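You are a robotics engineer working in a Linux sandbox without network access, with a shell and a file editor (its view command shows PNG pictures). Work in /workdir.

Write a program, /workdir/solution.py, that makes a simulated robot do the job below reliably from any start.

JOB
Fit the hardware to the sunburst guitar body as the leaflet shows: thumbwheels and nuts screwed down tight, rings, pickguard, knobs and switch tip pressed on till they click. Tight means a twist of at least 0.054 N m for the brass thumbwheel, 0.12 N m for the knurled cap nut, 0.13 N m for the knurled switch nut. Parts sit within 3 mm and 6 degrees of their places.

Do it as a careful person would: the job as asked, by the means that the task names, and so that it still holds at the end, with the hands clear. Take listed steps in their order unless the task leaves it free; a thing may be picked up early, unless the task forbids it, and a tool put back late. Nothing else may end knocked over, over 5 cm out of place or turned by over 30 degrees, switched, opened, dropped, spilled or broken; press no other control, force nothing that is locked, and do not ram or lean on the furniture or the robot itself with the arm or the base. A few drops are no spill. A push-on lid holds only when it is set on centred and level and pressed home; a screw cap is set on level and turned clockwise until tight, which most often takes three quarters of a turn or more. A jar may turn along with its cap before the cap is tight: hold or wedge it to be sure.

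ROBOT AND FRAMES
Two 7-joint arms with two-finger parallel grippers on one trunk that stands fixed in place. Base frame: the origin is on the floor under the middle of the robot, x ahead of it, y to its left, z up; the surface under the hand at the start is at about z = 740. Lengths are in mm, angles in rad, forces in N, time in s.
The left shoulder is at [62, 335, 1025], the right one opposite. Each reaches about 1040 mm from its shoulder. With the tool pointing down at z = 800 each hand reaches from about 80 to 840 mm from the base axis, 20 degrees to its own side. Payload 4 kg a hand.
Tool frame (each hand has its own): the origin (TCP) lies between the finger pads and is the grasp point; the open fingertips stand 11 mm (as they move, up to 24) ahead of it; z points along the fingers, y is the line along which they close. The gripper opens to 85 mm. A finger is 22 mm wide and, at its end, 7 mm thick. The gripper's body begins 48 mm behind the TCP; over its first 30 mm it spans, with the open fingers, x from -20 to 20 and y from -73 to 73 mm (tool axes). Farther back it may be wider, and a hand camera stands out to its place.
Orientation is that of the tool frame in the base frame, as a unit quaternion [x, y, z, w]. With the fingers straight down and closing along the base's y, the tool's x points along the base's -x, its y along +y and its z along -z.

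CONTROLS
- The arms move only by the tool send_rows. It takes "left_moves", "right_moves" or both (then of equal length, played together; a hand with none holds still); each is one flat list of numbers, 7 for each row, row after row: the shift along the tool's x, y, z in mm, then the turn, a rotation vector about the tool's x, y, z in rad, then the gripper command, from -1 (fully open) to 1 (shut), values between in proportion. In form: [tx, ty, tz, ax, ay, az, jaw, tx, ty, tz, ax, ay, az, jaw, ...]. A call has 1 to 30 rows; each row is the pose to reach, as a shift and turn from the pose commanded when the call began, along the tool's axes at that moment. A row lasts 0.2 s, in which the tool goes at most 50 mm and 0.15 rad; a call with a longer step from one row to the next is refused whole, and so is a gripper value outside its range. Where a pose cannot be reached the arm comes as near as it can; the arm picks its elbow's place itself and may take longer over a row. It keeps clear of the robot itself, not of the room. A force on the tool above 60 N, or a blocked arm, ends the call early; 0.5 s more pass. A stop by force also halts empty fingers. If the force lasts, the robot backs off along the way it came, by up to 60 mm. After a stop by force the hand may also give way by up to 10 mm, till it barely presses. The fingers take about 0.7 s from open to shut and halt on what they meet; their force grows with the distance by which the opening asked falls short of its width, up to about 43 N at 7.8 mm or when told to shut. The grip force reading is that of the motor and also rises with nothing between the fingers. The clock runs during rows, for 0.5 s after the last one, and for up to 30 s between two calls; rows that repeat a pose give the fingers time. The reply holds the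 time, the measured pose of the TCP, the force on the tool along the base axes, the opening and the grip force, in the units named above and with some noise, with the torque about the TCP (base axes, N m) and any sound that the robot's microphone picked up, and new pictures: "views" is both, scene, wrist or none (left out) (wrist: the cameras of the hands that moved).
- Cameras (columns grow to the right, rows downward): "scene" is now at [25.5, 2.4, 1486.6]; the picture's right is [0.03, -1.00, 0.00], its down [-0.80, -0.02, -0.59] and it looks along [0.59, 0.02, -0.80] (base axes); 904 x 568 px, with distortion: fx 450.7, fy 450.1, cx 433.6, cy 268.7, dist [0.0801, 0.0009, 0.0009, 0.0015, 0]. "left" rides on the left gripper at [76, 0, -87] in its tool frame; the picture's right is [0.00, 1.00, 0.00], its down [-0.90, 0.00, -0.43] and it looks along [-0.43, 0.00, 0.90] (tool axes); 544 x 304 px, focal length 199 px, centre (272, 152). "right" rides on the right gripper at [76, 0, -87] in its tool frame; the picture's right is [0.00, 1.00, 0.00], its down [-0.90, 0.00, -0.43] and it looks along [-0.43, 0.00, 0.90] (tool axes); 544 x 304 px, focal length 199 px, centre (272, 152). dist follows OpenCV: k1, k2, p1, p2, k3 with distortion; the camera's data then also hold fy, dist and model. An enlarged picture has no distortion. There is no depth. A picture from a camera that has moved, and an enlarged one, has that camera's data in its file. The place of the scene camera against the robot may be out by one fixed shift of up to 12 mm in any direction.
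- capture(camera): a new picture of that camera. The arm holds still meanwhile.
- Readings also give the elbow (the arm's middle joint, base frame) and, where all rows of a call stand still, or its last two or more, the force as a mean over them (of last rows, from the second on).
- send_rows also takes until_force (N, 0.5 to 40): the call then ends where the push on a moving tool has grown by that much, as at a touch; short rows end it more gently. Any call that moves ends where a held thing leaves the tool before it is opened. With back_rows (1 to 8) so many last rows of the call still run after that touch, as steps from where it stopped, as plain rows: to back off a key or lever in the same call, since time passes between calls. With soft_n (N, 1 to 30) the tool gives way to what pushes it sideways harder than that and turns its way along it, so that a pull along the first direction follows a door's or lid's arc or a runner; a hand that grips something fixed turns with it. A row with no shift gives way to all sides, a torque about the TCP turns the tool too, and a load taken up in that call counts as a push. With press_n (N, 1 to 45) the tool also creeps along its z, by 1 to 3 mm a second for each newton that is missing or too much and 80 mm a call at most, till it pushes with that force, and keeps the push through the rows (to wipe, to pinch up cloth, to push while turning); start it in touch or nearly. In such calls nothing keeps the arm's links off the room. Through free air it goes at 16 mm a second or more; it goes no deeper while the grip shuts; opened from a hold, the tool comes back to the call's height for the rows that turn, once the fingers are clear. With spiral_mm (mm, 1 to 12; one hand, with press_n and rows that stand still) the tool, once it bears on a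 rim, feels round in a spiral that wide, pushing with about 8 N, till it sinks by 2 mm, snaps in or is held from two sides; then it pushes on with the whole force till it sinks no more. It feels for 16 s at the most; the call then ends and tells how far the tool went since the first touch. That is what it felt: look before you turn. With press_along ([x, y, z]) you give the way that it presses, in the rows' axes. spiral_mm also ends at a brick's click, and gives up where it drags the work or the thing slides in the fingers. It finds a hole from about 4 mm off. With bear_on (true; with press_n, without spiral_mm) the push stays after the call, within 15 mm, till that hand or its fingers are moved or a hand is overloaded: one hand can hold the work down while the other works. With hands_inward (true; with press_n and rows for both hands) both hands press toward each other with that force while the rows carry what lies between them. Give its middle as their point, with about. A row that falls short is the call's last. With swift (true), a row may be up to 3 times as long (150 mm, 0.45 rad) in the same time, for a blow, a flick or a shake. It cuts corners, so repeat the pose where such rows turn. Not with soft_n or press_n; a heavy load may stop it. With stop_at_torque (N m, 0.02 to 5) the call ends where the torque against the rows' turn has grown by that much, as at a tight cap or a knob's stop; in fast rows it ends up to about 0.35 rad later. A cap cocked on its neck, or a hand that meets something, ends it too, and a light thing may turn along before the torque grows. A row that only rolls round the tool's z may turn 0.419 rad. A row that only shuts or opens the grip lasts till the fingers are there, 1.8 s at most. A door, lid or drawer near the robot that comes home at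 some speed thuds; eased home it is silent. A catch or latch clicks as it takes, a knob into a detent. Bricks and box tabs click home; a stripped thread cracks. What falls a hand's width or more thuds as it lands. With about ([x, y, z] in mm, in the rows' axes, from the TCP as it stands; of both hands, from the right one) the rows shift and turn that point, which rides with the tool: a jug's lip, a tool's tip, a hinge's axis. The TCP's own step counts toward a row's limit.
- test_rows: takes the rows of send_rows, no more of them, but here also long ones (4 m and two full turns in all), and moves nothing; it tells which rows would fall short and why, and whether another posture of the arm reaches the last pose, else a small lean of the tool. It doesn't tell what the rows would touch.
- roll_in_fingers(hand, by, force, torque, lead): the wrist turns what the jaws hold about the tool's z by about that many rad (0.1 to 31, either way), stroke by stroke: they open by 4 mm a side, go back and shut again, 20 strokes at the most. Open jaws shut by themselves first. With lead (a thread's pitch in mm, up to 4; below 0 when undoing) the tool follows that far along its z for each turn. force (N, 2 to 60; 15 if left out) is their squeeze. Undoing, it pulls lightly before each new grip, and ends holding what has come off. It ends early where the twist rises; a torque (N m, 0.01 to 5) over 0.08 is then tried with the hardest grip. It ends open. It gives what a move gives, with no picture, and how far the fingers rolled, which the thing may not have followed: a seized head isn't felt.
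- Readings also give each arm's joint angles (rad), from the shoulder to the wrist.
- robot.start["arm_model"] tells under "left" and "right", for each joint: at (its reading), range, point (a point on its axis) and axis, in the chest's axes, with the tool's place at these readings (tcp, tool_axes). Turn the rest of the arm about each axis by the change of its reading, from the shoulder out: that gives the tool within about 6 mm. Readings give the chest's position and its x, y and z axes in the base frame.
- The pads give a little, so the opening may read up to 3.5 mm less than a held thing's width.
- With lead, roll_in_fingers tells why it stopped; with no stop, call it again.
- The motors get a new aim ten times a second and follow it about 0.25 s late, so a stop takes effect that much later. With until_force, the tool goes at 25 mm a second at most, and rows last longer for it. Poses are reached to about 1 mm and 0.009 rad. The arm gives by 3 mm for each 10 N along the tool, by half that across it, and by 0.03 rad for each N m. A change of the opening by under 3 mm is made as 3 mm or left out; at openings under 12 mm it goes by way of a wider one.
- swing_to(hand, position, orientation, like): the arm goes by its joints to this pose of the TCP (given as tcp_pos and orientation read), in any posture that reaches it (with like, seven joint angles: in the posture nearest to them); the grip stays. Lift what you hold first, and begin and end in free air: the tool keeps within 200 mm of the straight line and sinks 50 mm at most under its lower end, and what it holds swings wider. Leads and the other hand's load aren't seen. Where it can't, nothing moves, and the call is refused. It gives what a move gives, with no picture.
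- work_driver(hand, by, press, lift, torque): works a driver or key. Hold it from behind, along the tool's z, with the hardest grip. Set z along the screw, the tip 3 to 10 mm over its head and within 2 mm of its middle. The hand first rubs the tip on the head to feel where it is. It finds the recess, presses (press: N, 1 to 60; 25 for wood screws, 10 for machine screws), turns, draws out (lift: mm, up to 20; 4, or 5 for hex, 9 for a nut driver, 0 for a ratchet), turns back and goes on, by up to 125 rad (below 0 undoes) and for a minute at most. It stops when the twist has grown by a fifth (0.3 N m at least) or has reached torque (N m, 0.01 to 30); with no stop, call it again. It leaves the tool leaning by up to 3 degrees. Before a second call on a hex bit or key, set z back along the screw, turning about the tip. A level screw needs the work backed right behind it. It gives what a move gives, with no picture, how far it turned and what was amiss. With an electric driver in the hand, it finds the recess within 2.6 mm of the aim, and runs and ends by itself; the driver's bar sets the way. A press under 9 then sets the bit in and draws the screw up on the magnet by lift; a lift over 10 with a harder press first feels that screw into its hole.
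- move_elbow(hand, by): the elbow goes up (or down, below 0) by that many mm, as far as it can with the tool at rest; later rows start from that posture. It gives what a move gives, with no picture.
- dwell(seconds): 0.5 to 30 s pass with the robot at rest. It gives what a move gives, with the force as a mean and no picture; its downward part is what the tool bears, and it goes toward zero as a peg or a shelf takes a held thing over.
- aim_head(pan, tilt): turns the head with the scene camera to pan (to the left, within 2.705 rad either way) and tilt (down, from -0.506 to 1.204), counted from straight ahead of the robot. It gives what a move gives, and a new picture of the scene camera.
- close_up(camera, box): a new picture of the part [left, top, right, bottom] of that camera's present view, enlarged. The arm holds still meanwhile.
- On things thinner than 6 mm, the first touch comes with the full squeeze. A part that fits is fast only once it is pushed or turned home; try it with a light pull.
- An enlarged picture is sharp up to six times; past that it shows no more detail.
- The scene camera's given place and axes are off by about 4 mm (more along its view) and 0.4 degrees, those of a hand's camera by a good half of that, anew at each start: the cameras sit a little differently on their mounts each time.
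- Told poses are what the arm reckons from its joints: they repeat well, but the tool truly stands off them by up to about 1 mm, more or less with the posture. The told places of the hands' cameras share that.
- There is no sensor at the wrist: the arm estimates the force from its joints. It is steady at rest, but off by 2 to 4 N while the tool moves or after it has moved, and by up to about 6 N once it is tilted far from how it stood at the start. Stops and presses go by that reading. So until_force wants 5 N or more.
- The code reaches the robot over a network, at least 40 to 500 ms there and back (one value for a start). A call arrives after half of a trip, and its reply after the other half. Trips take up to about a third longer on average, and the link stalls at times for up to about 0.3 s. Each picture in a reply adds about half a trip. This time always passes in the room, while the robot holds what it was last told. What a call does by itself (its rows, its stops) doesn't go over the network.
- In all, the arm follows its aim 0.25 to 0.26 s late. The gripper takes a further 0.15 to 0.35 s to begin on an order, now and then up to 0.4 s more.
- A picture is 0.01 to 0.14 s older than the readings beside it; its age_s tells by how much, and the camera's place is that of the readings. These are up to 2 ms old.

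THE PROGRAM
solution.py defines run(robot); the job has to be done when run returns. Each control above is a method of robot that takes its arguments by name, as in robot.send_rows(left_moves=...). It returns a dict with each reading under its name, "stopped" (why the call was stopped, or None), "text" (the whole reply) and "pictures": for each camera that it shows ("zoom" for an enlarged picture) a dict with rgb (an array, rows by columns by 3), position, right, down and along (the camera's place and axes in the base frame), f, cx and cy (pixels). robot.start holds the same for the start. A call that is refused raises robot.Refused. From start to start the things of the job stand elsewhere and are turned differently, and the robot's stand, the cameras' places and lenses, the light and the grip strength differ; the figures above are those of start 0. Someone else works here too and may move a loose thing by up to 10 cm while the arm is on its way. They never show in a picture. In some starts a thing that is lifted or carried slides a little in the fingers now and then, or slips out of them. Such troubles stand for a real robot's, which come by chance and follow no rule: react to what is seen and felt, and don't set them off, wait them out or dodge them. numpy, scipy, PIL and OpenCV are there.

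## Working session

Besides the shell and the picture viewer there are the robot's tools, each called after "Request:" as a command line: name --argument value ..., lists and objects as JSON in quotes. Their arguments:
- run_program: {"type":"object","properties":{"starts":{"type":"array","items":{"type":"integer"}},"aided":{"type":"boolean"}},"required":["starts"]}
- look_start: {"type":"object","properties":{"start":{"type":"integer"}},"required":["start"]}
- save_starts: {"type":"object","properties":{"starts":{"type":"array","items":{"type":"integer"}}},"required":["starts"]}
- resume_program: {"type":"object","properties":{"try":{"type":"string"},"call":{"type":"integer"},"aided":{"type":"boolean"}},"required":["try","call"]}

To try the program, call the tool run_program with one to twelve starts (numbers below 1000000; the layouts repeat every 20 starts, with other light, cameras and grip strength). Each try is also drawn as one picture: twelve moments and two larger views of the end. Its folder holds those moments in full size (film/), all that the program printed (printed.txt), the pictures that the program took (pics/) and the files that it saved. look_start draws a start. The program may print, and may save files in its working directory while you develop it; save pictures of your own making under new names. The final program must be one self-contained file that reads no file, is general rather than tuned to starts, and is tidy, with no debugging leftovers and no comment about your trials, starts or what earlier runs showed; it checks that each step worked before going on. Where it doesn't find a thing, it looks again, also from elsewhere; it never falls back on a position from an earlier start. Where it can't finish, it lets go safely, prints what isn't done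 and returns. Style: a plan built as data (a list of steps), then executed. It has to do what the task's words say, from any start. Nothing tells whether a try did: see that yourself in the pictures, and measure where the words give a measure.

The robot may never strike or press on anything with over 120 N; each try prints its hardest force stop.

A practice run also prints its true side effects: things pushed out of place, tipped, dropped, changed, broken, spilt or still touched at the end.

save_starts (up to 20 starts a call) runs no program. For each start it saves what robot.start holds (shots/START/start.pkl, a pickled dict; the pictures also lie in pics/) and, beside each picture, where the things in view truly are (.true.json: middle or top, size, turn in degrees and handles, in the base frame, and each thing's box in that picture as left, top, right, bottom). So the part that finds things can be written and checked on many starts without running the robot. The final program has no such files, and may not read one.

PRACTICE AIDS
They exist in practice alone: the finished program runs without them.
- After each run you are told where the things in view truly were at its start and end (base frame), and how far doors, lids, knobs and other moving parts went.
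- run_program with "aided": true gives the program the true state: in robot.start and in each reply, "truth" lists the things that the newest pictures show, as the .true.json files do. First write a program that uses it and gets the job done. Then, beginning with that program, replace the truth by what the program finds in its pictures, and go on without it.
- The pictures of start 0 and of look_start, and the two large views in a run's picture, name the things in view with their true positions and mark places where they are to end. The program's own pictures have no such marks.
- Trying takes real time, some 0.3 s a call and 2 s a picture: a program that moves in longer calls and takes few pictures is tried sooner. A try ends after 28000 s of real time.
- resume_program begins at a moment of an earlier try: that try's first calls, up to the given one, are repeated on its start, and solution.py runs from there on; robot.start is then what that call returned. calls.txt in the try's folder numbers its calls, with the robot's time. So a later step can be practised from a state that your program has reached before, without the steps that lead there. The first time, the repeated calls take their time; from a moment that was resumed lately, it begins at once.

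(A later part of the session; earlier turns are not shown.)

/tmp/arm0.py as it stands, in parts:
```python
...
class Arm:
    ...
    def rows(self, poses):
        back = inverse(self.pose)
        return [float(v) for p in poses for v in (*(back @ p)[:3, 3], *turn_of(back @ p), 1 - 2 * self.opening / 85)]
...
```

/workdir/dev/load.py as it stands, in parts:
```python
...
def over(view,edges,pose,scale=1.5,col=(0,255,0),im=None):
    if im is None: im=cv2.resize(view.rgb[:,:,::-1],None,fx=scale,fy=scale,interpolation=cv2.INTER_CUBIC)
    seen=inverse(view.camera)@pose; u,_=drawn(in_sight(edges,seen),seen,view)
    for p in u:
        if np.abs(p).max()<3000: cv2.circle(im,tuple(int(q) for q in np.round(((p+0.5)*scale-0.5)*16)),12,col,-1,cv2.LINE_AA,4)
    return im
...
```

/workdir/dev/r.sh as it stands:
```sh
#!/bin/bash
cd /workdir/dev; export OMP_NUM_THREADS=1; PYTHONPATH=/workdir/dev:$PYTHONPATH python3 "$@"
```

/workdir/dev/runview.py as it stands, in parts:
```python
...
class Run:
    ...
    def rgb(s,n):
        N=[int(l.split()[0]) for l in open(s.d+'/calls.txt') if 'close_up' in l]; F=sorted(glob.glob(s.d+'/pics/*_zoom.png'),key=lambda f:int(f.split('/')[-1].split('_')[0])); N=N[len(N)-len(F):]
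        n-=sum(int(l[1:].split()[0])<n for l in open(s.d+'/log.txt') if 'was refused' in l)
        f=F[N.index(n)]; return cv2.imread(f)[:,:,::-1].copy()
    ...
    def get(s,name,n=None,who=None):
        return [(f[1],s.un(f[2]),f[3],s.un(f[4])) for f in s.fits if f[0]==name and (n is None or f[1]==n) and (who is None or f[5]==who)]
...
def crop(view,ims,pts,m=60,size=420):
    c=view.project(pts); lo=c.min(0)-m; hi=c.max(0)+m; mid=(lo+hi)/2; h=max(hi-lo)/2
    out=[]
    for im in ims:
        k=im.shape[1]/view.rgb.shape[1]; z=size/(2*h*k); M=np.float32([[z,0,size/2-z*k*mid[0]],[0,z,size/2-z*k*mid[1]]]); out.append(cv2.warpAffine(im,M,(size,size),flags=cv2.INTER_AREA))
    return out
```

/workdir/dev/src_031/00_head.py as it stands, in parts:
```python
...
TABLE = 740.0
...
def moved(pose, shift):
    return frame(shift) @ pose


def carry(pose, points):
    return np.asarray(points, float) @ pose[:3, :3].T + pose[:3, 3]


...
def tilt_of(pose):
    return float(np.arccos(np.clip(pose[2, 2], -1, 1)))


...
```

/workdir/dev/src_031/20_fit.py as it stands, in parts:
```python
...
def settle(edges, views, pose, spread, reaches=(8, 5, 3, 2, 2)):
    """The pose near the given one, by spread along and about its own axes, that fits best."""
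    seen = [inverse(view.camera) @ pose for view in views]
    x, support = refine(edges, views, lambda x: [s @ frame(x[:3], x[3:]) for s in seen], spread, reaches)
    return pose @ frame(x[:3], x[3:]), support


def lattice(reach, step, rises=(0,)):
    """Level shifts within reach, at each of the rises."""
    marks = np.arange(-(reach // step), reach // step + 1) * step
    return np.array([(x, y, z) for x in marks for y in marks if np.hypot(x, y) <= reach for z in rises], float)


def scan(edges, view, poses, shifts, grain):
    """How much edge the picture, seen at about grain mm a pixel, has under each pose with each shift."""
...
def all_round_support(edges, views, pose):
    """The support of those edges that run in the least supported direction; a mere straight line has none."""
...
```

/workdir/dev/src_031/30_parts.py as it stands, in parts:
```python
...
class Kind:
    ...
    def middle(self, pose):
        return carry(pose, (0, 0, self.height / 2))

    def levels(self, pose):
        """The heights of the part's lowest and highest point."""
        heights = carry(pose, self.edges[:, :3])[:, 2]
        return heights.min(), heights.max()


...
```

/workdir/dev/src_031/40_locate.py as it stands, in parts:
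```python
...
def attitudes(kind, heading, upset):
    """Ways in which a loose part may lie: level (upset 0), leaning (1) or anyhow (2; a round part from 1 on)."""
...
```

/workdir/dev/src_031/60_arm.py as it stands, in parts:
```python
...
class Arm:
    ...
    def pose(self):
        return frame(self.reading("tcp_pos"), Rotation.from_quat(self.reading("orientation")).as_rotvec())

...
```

View /workdir/runs/031_start29/film.png

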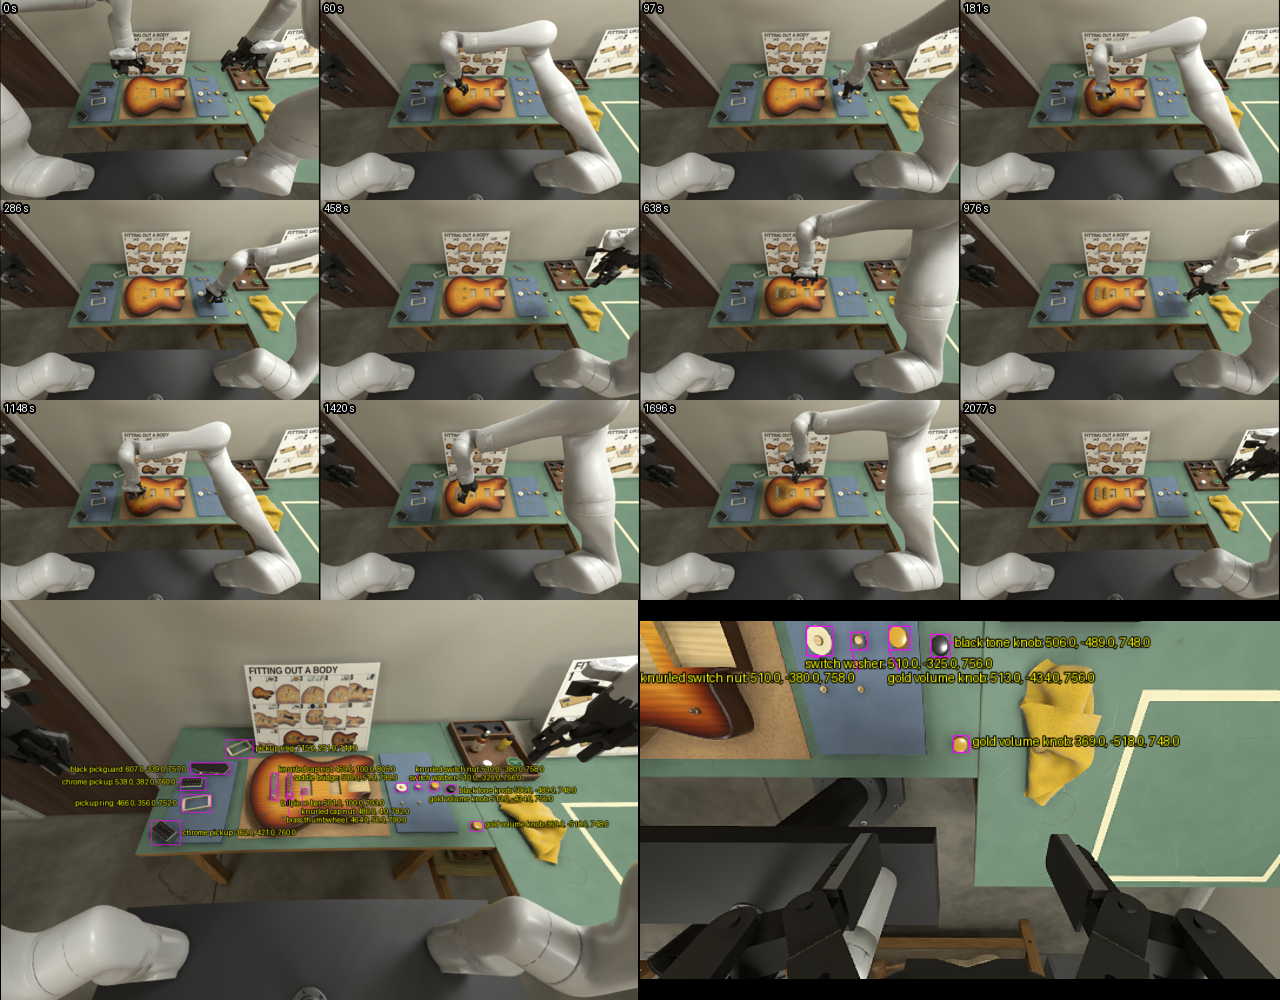

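```bash
cd /workdir/dev; cat src/40_locate.py; cat > v29.py <<'E'
from runview import *
R=Run('031_start29'); rows=[]
for n in (245,335):
    for N,a,k,r in R.get('locate',n)[:1]:
        kind,views=a[0],a[1]; pose=r[0]; row=[]
        for v in views:
            im=over(v,kind.edges,pose,2); raw=cv2.resize(v.rgb[:,:,::-1],None,fx=2,fy=2,interpolation=cv2.INTER_CUBIC)
            row.append(np.vstack(crop(v,[raw,im],carry(pose,kind.shell),70,250)))
        rows.append(np.hstack(row)); print(n,a[2:5],pose[:3,2],r[1])
cv2.imwrite('/workdir/dev/v.png',np.vstack(rows))
E
./r.sh v29.py
```

```text
# ---------------------------------------------------------------- measuring with the hand cameras

def calibrate(views, body):
    """The camera's mount and the body's pose, from views taken with the wrist rolled differently."""
    guesses = [moved(body, rise * UP) @ spin(turn) for rise in (-6, -3, 0, 3, 6) for turn in (-0.02, 0, 0.02)]
    loose = [2, 2, 2, 0.005, 0.005, 0.01]
    singles = [search(BODY_EDGES, [view], guesses, lattice(32, 1.2), 0.9, loose, keep=3)[0] for view in views]
    marks = np.array([(x, y, FACE) for x in (-60, 60) for y in (-30, 100)])
    spread = np.array([3, 3, 3, 0.005, 0.005, 0.005, 20, 20, 0.05])

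    def unpack(x):
        return frame(x[:3], x[3:6]), body @ frame((x[6], x[7], 0), (0, 0, x[8]))

    def stand(x):
        mount, pose = unpack(x)
        return [inverse(view.told @ mount) @ pose for view in views]

    def misses(x):
        return np.concatenate([(carry(seen, marks) - carry(inverse(view.camera) @ single, marks)).ravel()
                               for view, seen, single in zip(views, stand(x), singles)] + [x / spread / 2])

    first = least_squares(misses, np.zeros(9), x_scale=spread).x
    more, support = refine(BODY_EDGES, views, lambda x: stand(first + x), spread, (5, 4, 3, 2, 2))
    return (*unpack(first + more), support)


def attitudes(kind, heading, upset):
    """Ways in which a loose part may lie: level (upset 0), leaning (1) or anyhow (2; a round part from 1 on)."""
    most = 90 if kind in REVERSIBLE else 180
    if not kind.round:
        rolls = np.radians([(0,), (-30, -15, 0, 15, 30), range(-most, most, 15)][upset])
        pitches = [(0,), (-0.16, 0, 0.16), (-0.32, -0.16, 0, 0.16, 0.32)][upset]
        ends = (0, np.pi) if upset == 2 and len(kind.turns) == 1 else (0,)
        return [spin(heading + turn + end) @ frame(turn=(pitch, 0, 0)) @ frame(turn=(0, roll, 0))
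                for turn in np.radians(np.arange(-12, 13, 4)) for end in ends for roll in rolls for pitch in pitches]
    ways = []
    for tilt in np.radians(np.arange(0, most * bool(upset) + 1, 15)):
        count = max(1, round(24 * np.sin(tilt)))
        ways += [frame(turn=tilt * spin(2 * np.pi * i / count)[:3, 0]) for i in range(count)]
    return ways


def locate(kind, views, place, heading, floors, upset, possible):
    """The pose of a loose part that rests on one of the floors near place, and how well the pictures bear it out."""
    poses = [moved(way, np.r_[(place - kind.middle(way))[:2], TABLE - kind.levels(way)[0]])
             for way in attitudes(kind, heading, upset)]
    grain = 0.7 if kind.round else 1.0
    shifts = lattice(20, 1.3 * grain, np.subtract(floors, TABLE))

    def best(starts, spread, keep):
        fits = likely_fits(kind.edges, views, starts, shifts, grain, spread, keep)
        return max(((pose, possible(pose) * all_round_support(kind.edges, views, pose)) for pose, _ in fits),
                   key=lambda fit: fit[1])

    flat = best([pose for pose in poses if abs(pose[2, 2]) > 0.9999], [1, 1, 0.3, 0.004, 0.004, kind.yaw], 3)
    ways_up = [[pose for pose in poses if round(0.72 * pose[2, 2]) == up] for up in (-1, 0, 1)]
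    free = max((best(way, [1, 1, 1, 0.12, 0.12, kind.yaw], 12) for way in ways_up if way), key=lambda fit: fit[1])
    return flat if flat[1] > free[1] - 0.06 else free


def refit_held(kind, view, pose):
    """The pose of a part between the fingers, where it may have slid or pivoted from the given one.

    One picture tells depth poorly, so the part is taken to be at its old height unless that fits clearly worse.
    """
    pivot = frame((0, 0, kind.waist.mean()))
    pivoted = [pose @ pivot @ frame(turn=(a, 0, 0)) @ inverse(pivot) for a in np.radians(np.arange(-40, 41, 5))]
    stayed = search(kind.edges, [view], [pose], np.outer(np.arange(-2, 2.1, 0.25), pose[:3, 1]), 0.4,
                    [0.3, 1, 0.02, 0.002, 0.005, kind.yaw / 3])
    slid = search(kind.edges, [view], pivoted, lattice(14, 0.8)[:, [2, 0, 1]] @ pose[:3, :3].T, 0.6,
                  [0.3, 1.5, 1, 0.08, 0.01, kind.yaw / 3], keep=4)
    return stayed if stayed[1] > slid[1] - 0.1 else slid
245 [array([482.61,   5.09, 780.  ]), np.float64(2.617757840518327), array([774., 785., 789., 793., 797., 801., 805., 809.])] [-0.03  0.3   0.95] 0.4289704499813277
335 [array([487.25,   2.87, 782.13]), np.float64(-2.8680777471033383), array([774., 785., 789., 793., 797., 801., 805., 809.])] [-0.97 -0.26 -0.  ] 0.5856938224812132
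```

View /workdir/dev/v.png

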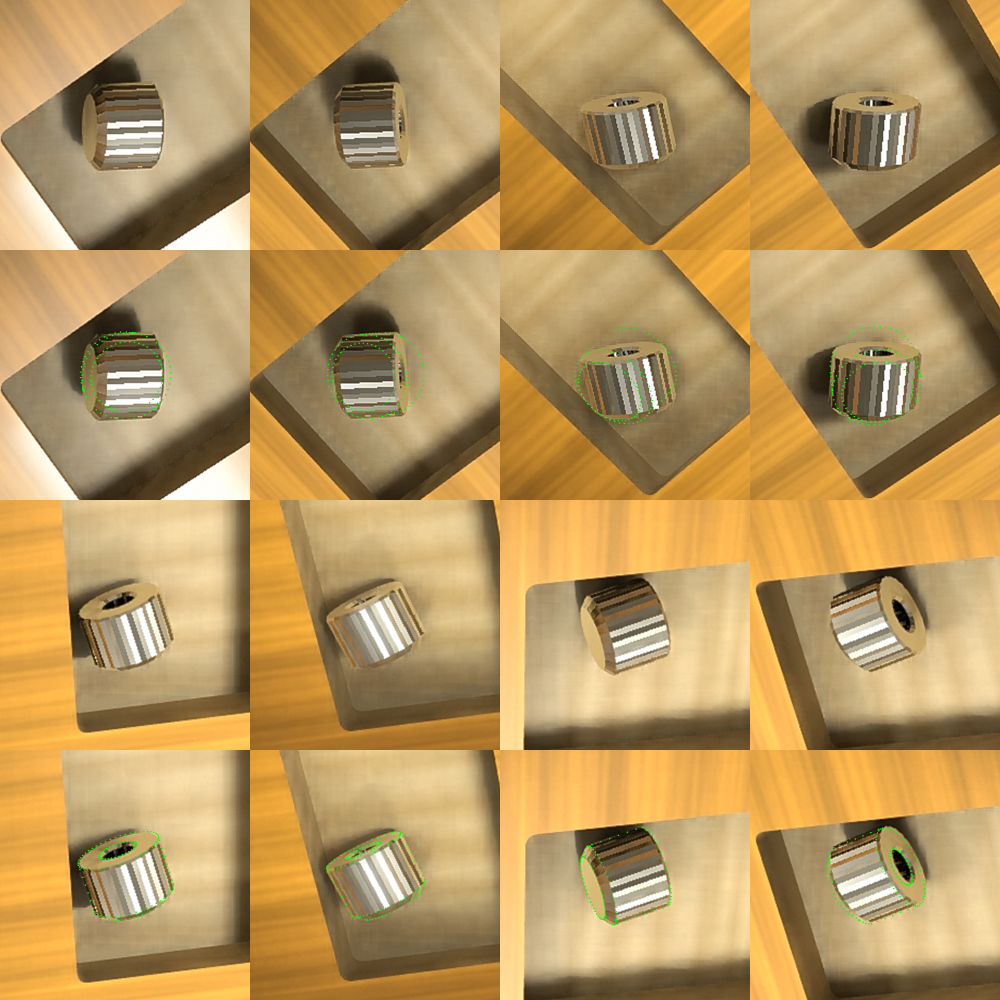

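```bash
cd /workdir/dev; cat src/20_fit.py | sed -n 60,176p; cat t_reg.py
```

```text
def posed_edges(edges, pose):
    vectors = edges[:, 3:12].reshape(-1, 3) @ pose[:3, :3].T
    return np.c_[carry(pose, edges[:, :3]), vectors.reshape(-1, 9), edges[:, 12]]


def in_sight(edges, seen):
    """The edge samples that show when the model stands at pose seen in a camera's axes."""
    to_eye = inverse(seen)[:3, 3] - edges[:, :3]
    first, second = ((edges[:, i:i + 3] * to_eye).sum(1) > 0 for i in (6, 9))
    return edges[np.where(edges[:, 12] > 0, first != second, first | second)]


def drawn(edges, seen, view):
    """Pixels of edge samples and their normals in the picture."""
    pixels = view.pixels(carry(seen, edges[:, :3]))
    along = unit(view.pixels(carry(seen, edges[:, :3] + 0.1 * edges[:, 3:6])) - pixels)
    return pixels, along[:, ::-1] * [-1, 1]


# ---------------------------------------------------------------- fitting models to pictures

def refine(edges, views, stand, spread, reaches=(8, 5, 3, 2, 2)):
    """Fit the numbers x that lay the model on the pictures' edges.

    stand(x) gives the model's pose in each view's camera axes; x is expected within spread of zero.
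    Returns x and the share of the model's edges that the pictures bear out.
    """
    spread = np.array(spread, float)
    x = np.zeros(len(spread))
    for reach in reaches:
        found = []
        for view, seen in zip(views, stand(x)):
            shown = in_sight(edges, seen)
            pixels, normals = drawn(shown, seen, view)
            inside = view.covers(pixels)
            if inside.sum() < 10:
                return x, 0.0
            pixels, normals = pixels[inside], normals[inside]
            offsets, weights = view.nearest_edges(pixels, normals, reach)
            found.append((shown[inside, :3], pixels + offsets[:, None] * normals, normals, weights))

        def misses(at):
            return np.concatenate([((view.pixels(carry(seen, points)) - goals) * across).sum(1)
                                   for view, seen, (points, goals, across, _) in zip(views, stand(at), found)])

        weights, miss = np.concatenate([f[3] for f in found]), misses(x)
        slopes = np.array([misses(x + 1e-3 * change) - miss for change in np.diag(spread)]).T * 1e3
        step = np.zeros(len(x))
        for _ in range(5):
            trust = weights / (1 + ((miss + slopes @ step) / max(0.6, reach / 4)) ** 2)
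            normal = slopes.T @ (slopes * trust[:, None]) + 4 * np.eye(len(x))
            step = np.linalg.solve(normal, -slopes.T @ (trust * miss) - 4 * x / spread)
        x = x + step * spread
    return x, float(np.mean(weights * np.exp(-((miss + slopes @ step) / 1.5) ** 2)))


def settle(edges, views, pose, spread, reaches=(8, 5, 3, 2, 2)):
    """The pose near the given one, by spread along and about its own axes, that fits best."""
    seen = [inverse(view.camera) @ pose for view in views]
    x, support = refine(edges, views, lambda x: [s @ frame(x[:3], x[3:]) for s in seen], spread, reaches)
    return pose @ frame(x[:3], x[3:]), support


def lattice(reach, step, rises=(0,)):
    """Level shifts within reach, at each of the rises."""
    marks = np.arange(-(reach // step), reach // step + 1) * step
    return np.array([(x, y, z) for x in marks for y in marks if np.hypot(x, y) <= reach for z in rises], float)


def scan(edges, view, poses, shifts, grain):
    """How much edge the picture, seen at about grain mm a pixel, has under each pose with each shift."""
    back = inverse(view.camera)
    depth = np.clip(carry(back @ poses[0], edges[:, :3])[:, 2].mean(), 100, None)
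    scale = min(1.0, depth / view.f / grain)
    maps = np.pad(view.edge_maps(scale), ((0, 0), (1, 1), (0, 0)))
    rows, stack = maps.shape[1], np.vstack(maps)
    steps = (shifts @ back[:3, :3].T).T.astype(np.float32)[:, None]
    cx, cy = ((view.centre + 0.5) * scale - 0.5).astype(np.float32)
    scores = np.zeros((len(poses), len(shifts)))
    for i, pose in enumerate(poses):
        shown = in_sight(edges, back @ pose)
        shown = shown[view.covers(view.pixels(carry(back @ pose, shown[:, :3])))]
        shown = shown[::len(shown) // min(400, max(90, 3000 // len(poses))) + 1]
        if len(shown) >= 10:
            normals = drawn(shown, back @ pose, view)[1]
            bins = np.round(np.arctan2(normals[:, 1], normals[:, 0]) / np.pi * EDGE_BINS) % EDGE_BINS
            x, y, z = carry(back @ pose, shown[:, :3]).T.astype(np.float32)[:, :, None] + steps
            zoom = np.float32(view.f * scale) / z
            down = np.clip(y * zoom + (cy + 1), 0, rows - 1) + (rows * bins[:, None]).astype(np.float32)
            groups = np.float32(bins // 2 == np.arange(EDGE_BINS // 2)[:, None])
            sums = groups @ cv2.remap(stack, x * zoom + cx, down, cv2.INTER_LINEAR)
            scores[i] = (np.sqrt(sums).sum(0) / np.sqrt(groups.sum(1)).sum()) ** 2
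    return scores


def likely_fits(edges, views, poses, shifts, grain, spread, keep):
    """Try the poses with all shifts and settle the most promising. Returns their poses and supports."""
    scores = sum(scan(edges, view, poses, shifts, grain) for view in views)
    starts = [moved(poses[i], shifts[scores[i].argmax()]) for i in np.argsort(-scores.max(1))[:keep]]
    return [settle(edges, views, start, spread) for start in starts]


def search(edges, views, poses, shifts, grain, spread, keep=1):
    return max(likely_fits(edges, views, poses, shifts, grain, spread, keep), key=lambda fit: fit[1])


def all_round_support(edges, views, pose):
    """The support of those edges that run in the least supported direction; a mere straight line has none."""
    angles, weakest = np.arange(6) * np.pi / 6, []
    for view in views:
        seen = inverse(view.camera) @ pose
        pixels, normals = drawn(in_sight(edges, seen), seen, view)
        offsets, weights = view.nearest_edges(pixels, normals, 2)
        shares = (normals @ [np.cos(angles), np.sin(angles)]) ** 6 + 1e-3
        weakest.append((weights * np.exp(-(offsets / 1.5) ** 2) @ shares / shares.sum(0)).min())
    return float(np.mean(weakest))
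from runview import *
import time
i=0; T=0; N=0
for d in sorted(glob.glob('/workdir/runs/026_start*')):
    R=Run(d.split('/')[-1]); seen=set()
    for f in R.fits:
        if f[0]!='locate' or f[2][5]==0: continue
        k=KIND[f[2][0]]
        if not (k.round or k is BRIDGE) or (f[4][1]<0.3) or d.endswith(('27','32')) and f[1]>230: continue
        i+=1
        if i%int(sys.argv[2])!=int(sys.argv[1]): continue
        a=R.un(f[2]); t0=time.time(); p,s=locate(k,a[1],np.array(a[2]),a[3],np.array(a[4]),a[5],lambda p:1); T+=time.time()-t0; N+=1
        q=np.array(f[4][0])
        if np.linalg.norm(k.middle(p)-k.middle(q))>1.2 or abs(tilt_of(p)-tilt_of(q))>0.15 or s<f[4][1]-0.05: print(d[-2:],f[1],k.name,'was t%.0f %.2f now t%.0f %.2f'%(np.degrees(tilt_of(q)),f[4][1],np.degrees(tilt_of(p)),s),k.middle(p)-k.middle(q),flush=True)
print(N,T/N)
```

```bash
cd /workdir/dev; cat > v29b.py <<'E'
from runview import *
import time
R=Run('031_start29')
N,a,k,r=R.get('locate',245)[0]
kind,views,place,heading,floors,upset=a[:6]
poses=[moved(way,np.r_[(place-kind.middle(way))[:2],TABLE-kind.levels(way)[0]]) for way in attitudes(kind,heading,upset)]
shifts=lattice(20,1.3*0.7,np.subtract(floors,TABLE))
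for up in (-1,0,1):
    P=[p for p in poses if round(0.72*p[2,2])==up]
    scores=sum(scan(kind.edges,v,P,shifts,0.7) for v in views); o=np.argsort(-scores.max(1))[:30]
    print('class',up,len(P))
    for rank,i in enumerate(o):
        st=moved(P[i],shifts[scores[i].argmax()]); p,s=settle(kind.edges,views,st,[1,1,1,.12,.12,kind.yaw]); ar=all_round_support(kind.edges,views,p)
        if rank<4 or ar>0.36: print(rank,'%.2f'%scores[i].max(),st[:3,2],kind.middle(st),'->',p[:3,2],kind.middle(p),'%.2f %.2f'%(s,ar))
E
./r.sh v29b.py
```

```text
class -1 36
0 1.37 [ 0.37  0.6  -0.71] [489.89   6.   782.8 ] -> [ 0.4   0.65 -0.65] [489.71   6.65 782.91] 0.41 0.30
1 1.36 [-0.25  0.43 -0.87] [488.98   6.   782.42] -> [-0.2   0.46 -0.87] [489.11   6.08 782.23] 0.41 0.31
2 1.36 [ 0.13  0.7  -0.71] [487.16   6.91 782.8 ] -> [ 0.14  0.7  -0.7 ] [487.04   6.95 782.88] 0.39 0.30
3 1.31 [ 0.    0.5  -0.87] [489.89   6.   782.42] -> [-0.07  0.55 -0.83] [489.59   6.39 782.57] 0.39 0.32
10 1.26 [ 0.25  0.43 -0.87] [488.07   6.   782.42] -> [ 0.26  0.52 -0.82] [488.31   6.57 783.28] 0.42 0.36
14 1.23 [ 0.   -0.26 -0.97] [488.07   6.   781.46] -> [-0.08 -0.26 -0.96] [488.     6.02 781.07] 0.43 0.37
26 1.11 [ 0.   -0.5  -0.87] [487.16   1.45 782.42] -> [-0.06 -0.5  -0.86] [486.65   1.82 781.7 ] 0.43 0.37
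class 0 112
0 1.50 [0.61 0.75 0.26] [489.89   6.   783.33] -> [0.61 0.75 0.24] [489.41   6.32 783.24] 0.39 0.28
1 1.47 [ 0.38  0.78 -0.5 ] [489.89   6.91 783.16] -> [ 0.31  0.79 -0.53] [489.26   7.11 782.83] 0.43 0.33
2 1.42 [-0.79  0.56  0.26] [488.07   6.   783.32] -> [-0.8   0.57  0.18] [488.33   5.74 783.11] 0.40 0.34
3 1.41 [0.59 0.63 0.5 ] [489.89   6.   783.97] -> [0.6  0.64 0.47] [489.75   6.55 784.26] 0.36 0.28
10 1.36 [ 0.86 -0.44 -0.26] [488.07   6.   782.91] -> [ 0.84 -0.46 -0.28] [487.84   5.6  782.89] 0.44 0.36
14 1.33 [-0.87  0.5   0.  ] [486.25   1.45 782.05] -> [-0.83  0.56  0.  ] [486.76   1.54 781.59] 0.69 0.55
29 1.21 [-0.26 -0.97  0.  ] [487.16   1.45 782.05] -> [-0.28 -0.96  0.03] [486.73   1.6  782.01] 0.48 0.39
class 1 36
0 1.50 [0.43 0.25 0.87] [489.89   6.91 783.22] -> [0.45 0.27 0.85] [489.73   6.86 782.29] 0.38 0.30
1 1.48 [ 0.   -0.26  0.97] [488.07   5.09 781.88] -> [ 0.02 -0.3   0.95] [487.88   4.99 781.72] 0.45 0.38
2 1.44 [0.22 0.13 0.97] [489.89   6.91 781.88] -> [0.28 0.17 0.95] [489.62   7.01 782.1 ] 0.38 0.28
3 1.44 [0.56 0.43 0.71] [488.98   6.   783.93] -> [0.54 0.4  0.74] [488.94   6.05 783.31] 0.38 0.27
7 1.40 [ 0.   -0.5   0.87] [488.07   5.09 783.22] -> [ 0.03 -0.52  0.85] [487.78   5.45 782.53] 0.43 0.36
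8 1.40 [0.   0.26 0.97] [487.16   1.45 781.88] -> [-0.03  0.3   0.95] [487.45   1.2  781.71] 0.51 0.43
10 1.39 [0. 0. 1.] [488.07   3.27 780.  ] -> [-0.03 -0.05  1.  ] [487.71   3.5  779.4 ] 0.46 0.40
17 1.34 [-0.22  0.13  0.97] [488.07   1.45 781.88] -> [-0.18  0.17  0.97] [487.8    1.44 781.39] 0.46 0.38
24 1.24 [ 0.26 -0.66  0.71] [487.16   5.09 783.93] -> [ 0.26 -0.68  0.68] [487.44   5.51 783.32] 0.44 0.37
```

```bash
cd /workdir/dev; cat > t_sup.py <<'E'
from runview import *
from collections import defaultdict
S=defaultdict(list)
for d in sorted(glob.glob('/workdir/runs/031_start*')):
    R=Run(d.split('/')[-1])
    for f in R.fits:
        if f[0]=='locate' and f[2][5]==1 and f[4][1]>0.34 and tilt_of(np.array(f[4][0]))<0.7: S[f[2][0]].append(round(f[4][1],2))
for k,v in S.items(): print(k,len(v),sorted(v)[:10])
E
./r.sh t_sup.py; grep -h "TROUBLE" ../runs/031_*/log.txt | grep -v "no way to take hold of the cap" | cut -c1-120; for s in 40 34 38 39 47; do echo "== $s"; grep -B3 -A14 "slipped" ../runs/031_start$s/log.txt | grep "TROUBLE\|locate\|spot\|plan\|STEP" | cut -c1-170; done
```

```text
thumbwheel 24 [np.float64(0.49), np.float64(0.54), np.float64(0.57), np.float64(0.58), np.float64(0.58), np.float64(0.59), np.float64(0.63), np.float64(0.66), np.float64(0.69), np.float64(0.71)]
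tailpiece 13 [np.float64(0.45), np.float64(0.49), np.float64(0.51), np.float64(0.53), np.float64(0.54), np.float64(0.58), np.float64(0.59), np.float64(0.65), np.float64(0.65), np.float64(0.66)]
bridge 13 [np.float64(0.63), np.float64(0.63), np.float64(0.63), np.float64(0.64), np.float64(0.66), np.float64(0.67), np.float64(0.68), np.float64(0.69), np.float64(0.71), np.float64(0.72)]
cap nut 27 [np.float64(0.45), np.float64(0.46), np.float64(0.46), np.float64(0.47), np.float64(0.5), np.float64(0.51), np.float64(0.52), np.float64(0.52), np.float64(0.55), np.float64(0.57)]
pickup 24 [np.float64(0.5), np.float64(0.55), np.float64(0.58), np.float64(0.61), np.float64(0.62), np.float64(0.63), np.float64(0.64), np.float64(0.64), np.float64(0.64), np.float64(0.64)]
pickup ring 25 [np.float64(0.66), np.float64(0.68), np.float64(0.7), np.float64(0.7), np.float64(0.73), np.float64(0.74), np.float64(0.74), np.float64(0.74), np.float64(0.77), np.float64(0.77)]
pickguard 11 [np.float64(0.63), np.float64(0.67), np.float64(0.67), np.float64(0.68), np.float64(0.71), np.float64(0.72), np.float64(0.72), np.float64(0.74), np.float64(0.74), np.float64(0.77)]
black knob 11 [np.float64(0.45), np.float64(0.46), np.float64(0.5), np.float64(0.53), np.float64(0.59), np.float64(0.62), np.float64(0.66), np.float64(0.67), np.float64(0.67), np.float64(0.69)]
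gold knob 21 [np.float64(0.39), np.float64(0.48), np.float64(0.52), np.float64(0.55), np.float64(0.56), np.float64(0.59), np.float64(0.62), np.float64(0.64), np.float64(0.65), np.float64(0.65)]
switch washer 12 [np.float64(0.58), np.float64(0.65), np.float64(0.72), np.float64(0.73), np.float64(0.74), np.float64(0.77), np.float64(0.77), np.float64(0.79), np.float64(0.8), np.float64(0.8)]
switch nut 11 [np.float64(0.61), np.float64(0.64), np.float64(0.65), np.float64(0.67), np.float64(0.68), np.float64(0.69), np.float64(0.69), np.float64(0.72), np.float64(0.77), np.float64(0.8)]
switch tip 6 [np.float64(0.56), np.float64(0.65), np.float64(0.68), np.float64(0.74), np.float64(0.76), np.float64(0.8)]
[226 627s] !! TROUBLE the cap nut slipped from the fingers
[292 794s] !! TROUBLE the cap nut could not be brought onto its seat
[641 2077s] !! TROUBLE the cap nut could not be fitted
[663 1409s] !! TROUBLE the fingers closed to 18.7 mm, not on the switch washer
[794 1731s] !! TROUBLE the right arm fell short
[775 1898s] !! TROUBLE the switch tip slipped from the fingers
[347 1119s] !! TROUBLE the pickup slipped from the fingers
[340 930s] !! TROUBLE the pickup slipped from the fingers
[275 840s] !! TROUBLE the cap nut is no longer where it was
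[483 1338s] !! TROUBLE the pickup ring slipped from the fingers
[153 508s] !! TROUBLE the tailpiece is no longer where it was
[225 678s] !! TROUBLE the bridge slipped from the fingers
[509 1422s] !! TROUBLE the pickup ring slipped from the fingers
== 40
[474 1318s]    plan direct left cost 0.28 w 47/4 tips [ 0. -0.  1.] pitch 0 pick tilt 6 0s
[483 1338s] !! TROUBLE the pickup ring slipped from the fingers
[496 1362s]    spot_parts picku[-47 447] 1s
[500 1371s]    locate pickup ring [506.8 448.8 747.7] t0 off [ 2.  2. -0.] sup 0.79 1s
[500 1371s]    plan direct left cost 0.29 w 47/4 tips [ 0.  -0.   1.8] pitch 0 pick tilt 0 0s
[537 1445s] STEP pickguard (-74, -49) real 2210
[544 1457s]    locate pickguard [678.6 370.6 757. ] t2 off [1. 1. 2.] sup 0.74 2s
[544 1457s]    plan direct left cost 0.62 w 45/4 tips [ 0.  -0.  -1.2] pitch 0 pick tilt 2 1s
== 34
[775 1898s] !! TROUBLE the switch tip slipped from the fingers
== 38
[338 1095s]    plan direct left cost 0.05 w 38/4 tips [ 0.  -0.  10.8] pitch 0 pick tilt 0 0s
[347 1119s] !! TROUBLE the pickup slipped from the fingers
[357 1139s]    spot_parts picku[-64 395] 2s
[362 1150s]    locate pickup [488.7 394.8 748. ] t0 off [ 0. -2. -0.] sup 0.62 1s
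[362 1150s]    plan direct left cost 0.02 w 38/4 tips [ 0.  -0.  10.8] pitch 0 pick tilt 0 0s
[387 1199s] STEP pickup (0, -46.9) real 1863
[391 1206s]    locate pickup [490.7 301.  748.2] t0 off [ 0. -2.  0.] sup 0.61 1s
[391 1206s]    plan direct left cost 0.02 w 38/4 tips [ 0.  -0.  10.8] pitch 0 pick tilt 0 0s
== 39
[329 909s]    plan direct left cost 0.03 w 38/4 tips [ 0.  -0.  10.8] pitch 0 pick tilt 0 0s
[340 930s] !! TROUBLE the pickup slipped from the fingers
[351 948s]    spot_parts picku[-17 -16] 1s
[356 958s]    locate pickup [534.6 -20.7 785.4] t0 off [-1. -6.  0.] sup 0.69 5s
[356 958s]    plan direct left cost 0.02 w 38/4 tips [ 0.  -0.  10.8] pitch 0 pick tilt 0 0s
[382 1004s] STEP pickup (0, -46.9) real 1855
[386 1010s]    locate pickup [461.7 506.7 740.2] t0 off [ 2. -2.  0.] sup 0.64 1s
[386 1010s]    plan direct left cost 0.02 w 38/4 tips [ 0.  -0.  10.8] pitch 0 pick tilt 0 0s
== 47
[217 660s]    locate bridge [ 696.8 -384.2  748. ] t0 off [ 4. -3. -0.] sup 0.75 1s
[217 660s]    plan direct right cost 0.62 w 13/4 tips [0.  0.2 2.5] pitch 6 pick tilt 6 1s
[225 678s] !! TROUBLE the bridge slipped from the fingers
[238 704s]    locate bridge [ 696.6 -380.1  747.8] t0 off [-0.  4. -0.] sup 0.75 1s
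[238 704s]    plan direct right cost 0.67 w 13/4 tips [0.  0.2 2.5] pitch 6 pick tilt 6 0s
[264 762s] STEP cap nut (-41, 151) real 1175
[272 775s]    locate cap nut [ 486.1 -385.1  740.4] t0 off [-0. -1.  0.] sup 0.72 2s
[272 775s]    plan direct right cost 0.62 w 16/4 tips [-0.  -7.9  4.1] pitch 12 pick tilt 12 2s
[501 1405s]    plan direct left cost 0.40 w 47/4 tips [ 0.  -0.   1.8] pitch 0 pick tilt 0 0s
[509 1422s] !! TROUBLE the pickup ring slipped from the fingers
[521 1446s]    locate pickup ring [663.4 460.5 747.8] t0 off [-0. -0. -0.] sup 0.77 2s
[521 1446s]    plan direct left cost 0.44 w 47/4 tips [ 0.  -0.   1.8] pitch 0 pick tilt 0 0s
[559 1524s] STEP pickguard (-74, -49) real 2349
[566 1536s]    locate pickguard [761.1 372.  755.6] t0 off [-1.  0.  0.] sup 0.71 2s
[566 1536s]    plan direct left cost 0.68 w 45/4 tips [ 0.  -0.  -1.2] pitch 0 pick tilt 0 1s
```

```bash
cd /workdir/dev; wc -l src/*.py; cat build.sh; cat src/40_locate.py
```

```text
   93 src/00_head.py
   68 src/10_view.py
  176 src/20_fit.py
  107 src/30_parts.py
   74 src/40_locate.py
  191 src/50_survey.py
  228 src/60_arm.py
  139 src/70_grasp.py
  178 src/80_cell.py
  406 src/90_job.py
 1660 total
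#!/bin/bash
# build.sh [setup.py]: dev build with tail; without argument the final build
cd /workdir/dev
if [ -n "$1" ]; then cat src/*.py tail.py $1 > ../solution.py; else cat src/*.py > ../solution.py; fi
python3 -m py_compile ../solution.py && wc -l ../solution.py; rm -rf ../__pycache__


# ---------------------------------------------------------------- measuring with the hand cameras

def calibrate(views, body):
    """The camera's mount and the body's pose, from views taken with the wrist rolled differently."""
    guesses = [moved(body, rise * UP) @ spin(turn) for rise in (-6, -3, 0, 3, 6) for turn in (-0.02, 0, 0.02)]
    loose = [2, 2, 2, 0.005, 0.005, 0.01]
    singles = [search(BODY_EDGES, [view], guesses, lattice(32, 1.2), 0.9, loose, keep=3)[0] for view in views]
    marks = np.array([(x, y, FACE) for x in (-60, 60) for y in (-30, 100)])
    spread = np.array([3, 3, 3, 0.005, 0.005, 0.005, 20, 20, 0.05])

    def unpack(x):
        return frame(x[:3], x[3:6]), body @ frame((x[6], x[7], 0), (0, 0, x[8]))

    def stand(x):
        mount, pose = unpack(x)
        return [inverse(view.told @ mount) @ pose for view in views]

    def misses(x):
        return np.concatenate([(carry(seen, marks) - carry(inverse(view.camera) @ single, marks)).ravel()
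                               for view, seen, single in zip(views, stand(x), singles)] + [x / spread / 2])

    first = least_squares(misses, np.zeros(9), x_scale=spread).x
    more, support = refine(BODY_EDGES, views, lambda x: stand(first + x), spread, (5, 4, 3, 2, 2))
    return (*unpack(first + more), support)


def attitudes(kind, heading, upset):
    """Ways in which a loose part may lie: level (upset 0), leaning (1) or anyhow (2; a round part from 1 on)."""
    most = 90 if kind in REVERSIBLE else 180
    if not kind.round:
        rolls = np.radians([(0,), (-30, -15, 0, 15, 30), range(-most, most, 15)][upset])
        pitches = [(0,), (-0.16, 0, 0.16), (-0.32, -0.16, 0, 0.16, 0.32)][upset]
        ends = (0, np.pi) if upset == 2 and len(kind.turns) == 1 else (0,)
        return [spin(heading + turn + end) @ frame(turn=(pitch, 0, 0)) @ frame(turn=(0, roll, 0))
                for turn in np.radians(np.arange(-12, 13, 4)) for end in ends for roll in rolls for pitch in pitches]
    ways = []
    for tilt in np.radians(np.arange(0, most * bool(upset) + 1, 15)):
        count = max(1, round(24 * np.sin(tilt)))
        ways += [frame(turn=tilt * spin(2 * np.pi * i / count)[:3, 0]) for i in range(count)]
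    return ways


def locate(kind, views, place, heading, floors, upset, possible):
    """The pose of a loose part that rests on one of the floors near place, and how well the pictures bear it out."""
    poses = [moved(way, np.r_[(place - kind.middle(way))[:2], TABLE - kind.levels(way)[0]])
             for way in attitudes(kind, heading, upset)]
    grain = 0.7 if kind.round else 1.0
    shifts = lattice(20, 1.3 * grain, np.subtract(floors, TABLE))

    def best(starts, spread, keep):
        fits = likely_fits(kind.edges, views, starts, shifts, grain, spread, keep)
        return max(((pose, possible(pose) * all_round_support(kind.edges, views, pose)) for pose, _ in fits),
                   key=lambda fit: fit[1])

    flat = best([pose for pose in poses if abs(pose[2, 2]) > 0.9999], [1, 1, 0.3, 0.004, 0.004, kind.yaw], 3)
    ways_up = [[pose for pose in poses if round(0.72 * pose[2, 2]) == up] for up in (-1, 0, 1)]
    free = max((best(way, [1, 1, 1, 0.12, 0.12, kind.yaw], 12) for way in ways_up if way), key=lambda fit: fit[1])
    return flat if flat[1] > free[1] - 0.06 else free


def refit_held(kind, view, pose):
    """The pose of a part between the fingers, where it may have slid or pivoted from the given one.

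    One picture tells depth poorly, so the part is taken to be at its old height unless that fits clearly worse.
    """
    pivot = frame((0, 0, kind.waist.mean()))
    pivoted = [pose @ pivot @ frame(turn=(a, 0, 0)) @ inverse(pivot) for a in np.radians(np.arange(-40, 41, 5))]
    stayed = search(kind.edges, [view], [pose], np.outer(np.arange(-2, 2.1, 0.25), pose[:3, 1]), 0.4,
                    [0.3, 1, 0.02, 0.002, 0.005, kind.yaw / 3])
    slid = search(kind.edges, [view], pivoted, lattice(14, 0.8)[:, [2, 0, 1]] @ pose[:3, :3].T, 0.6,
                  [0.3, 1.5, 1, 0.08, 0.01, kind.yaw / 3], keep=4)
    return stayed if stayed[1] > slid[1] - 0.1 else slid
```

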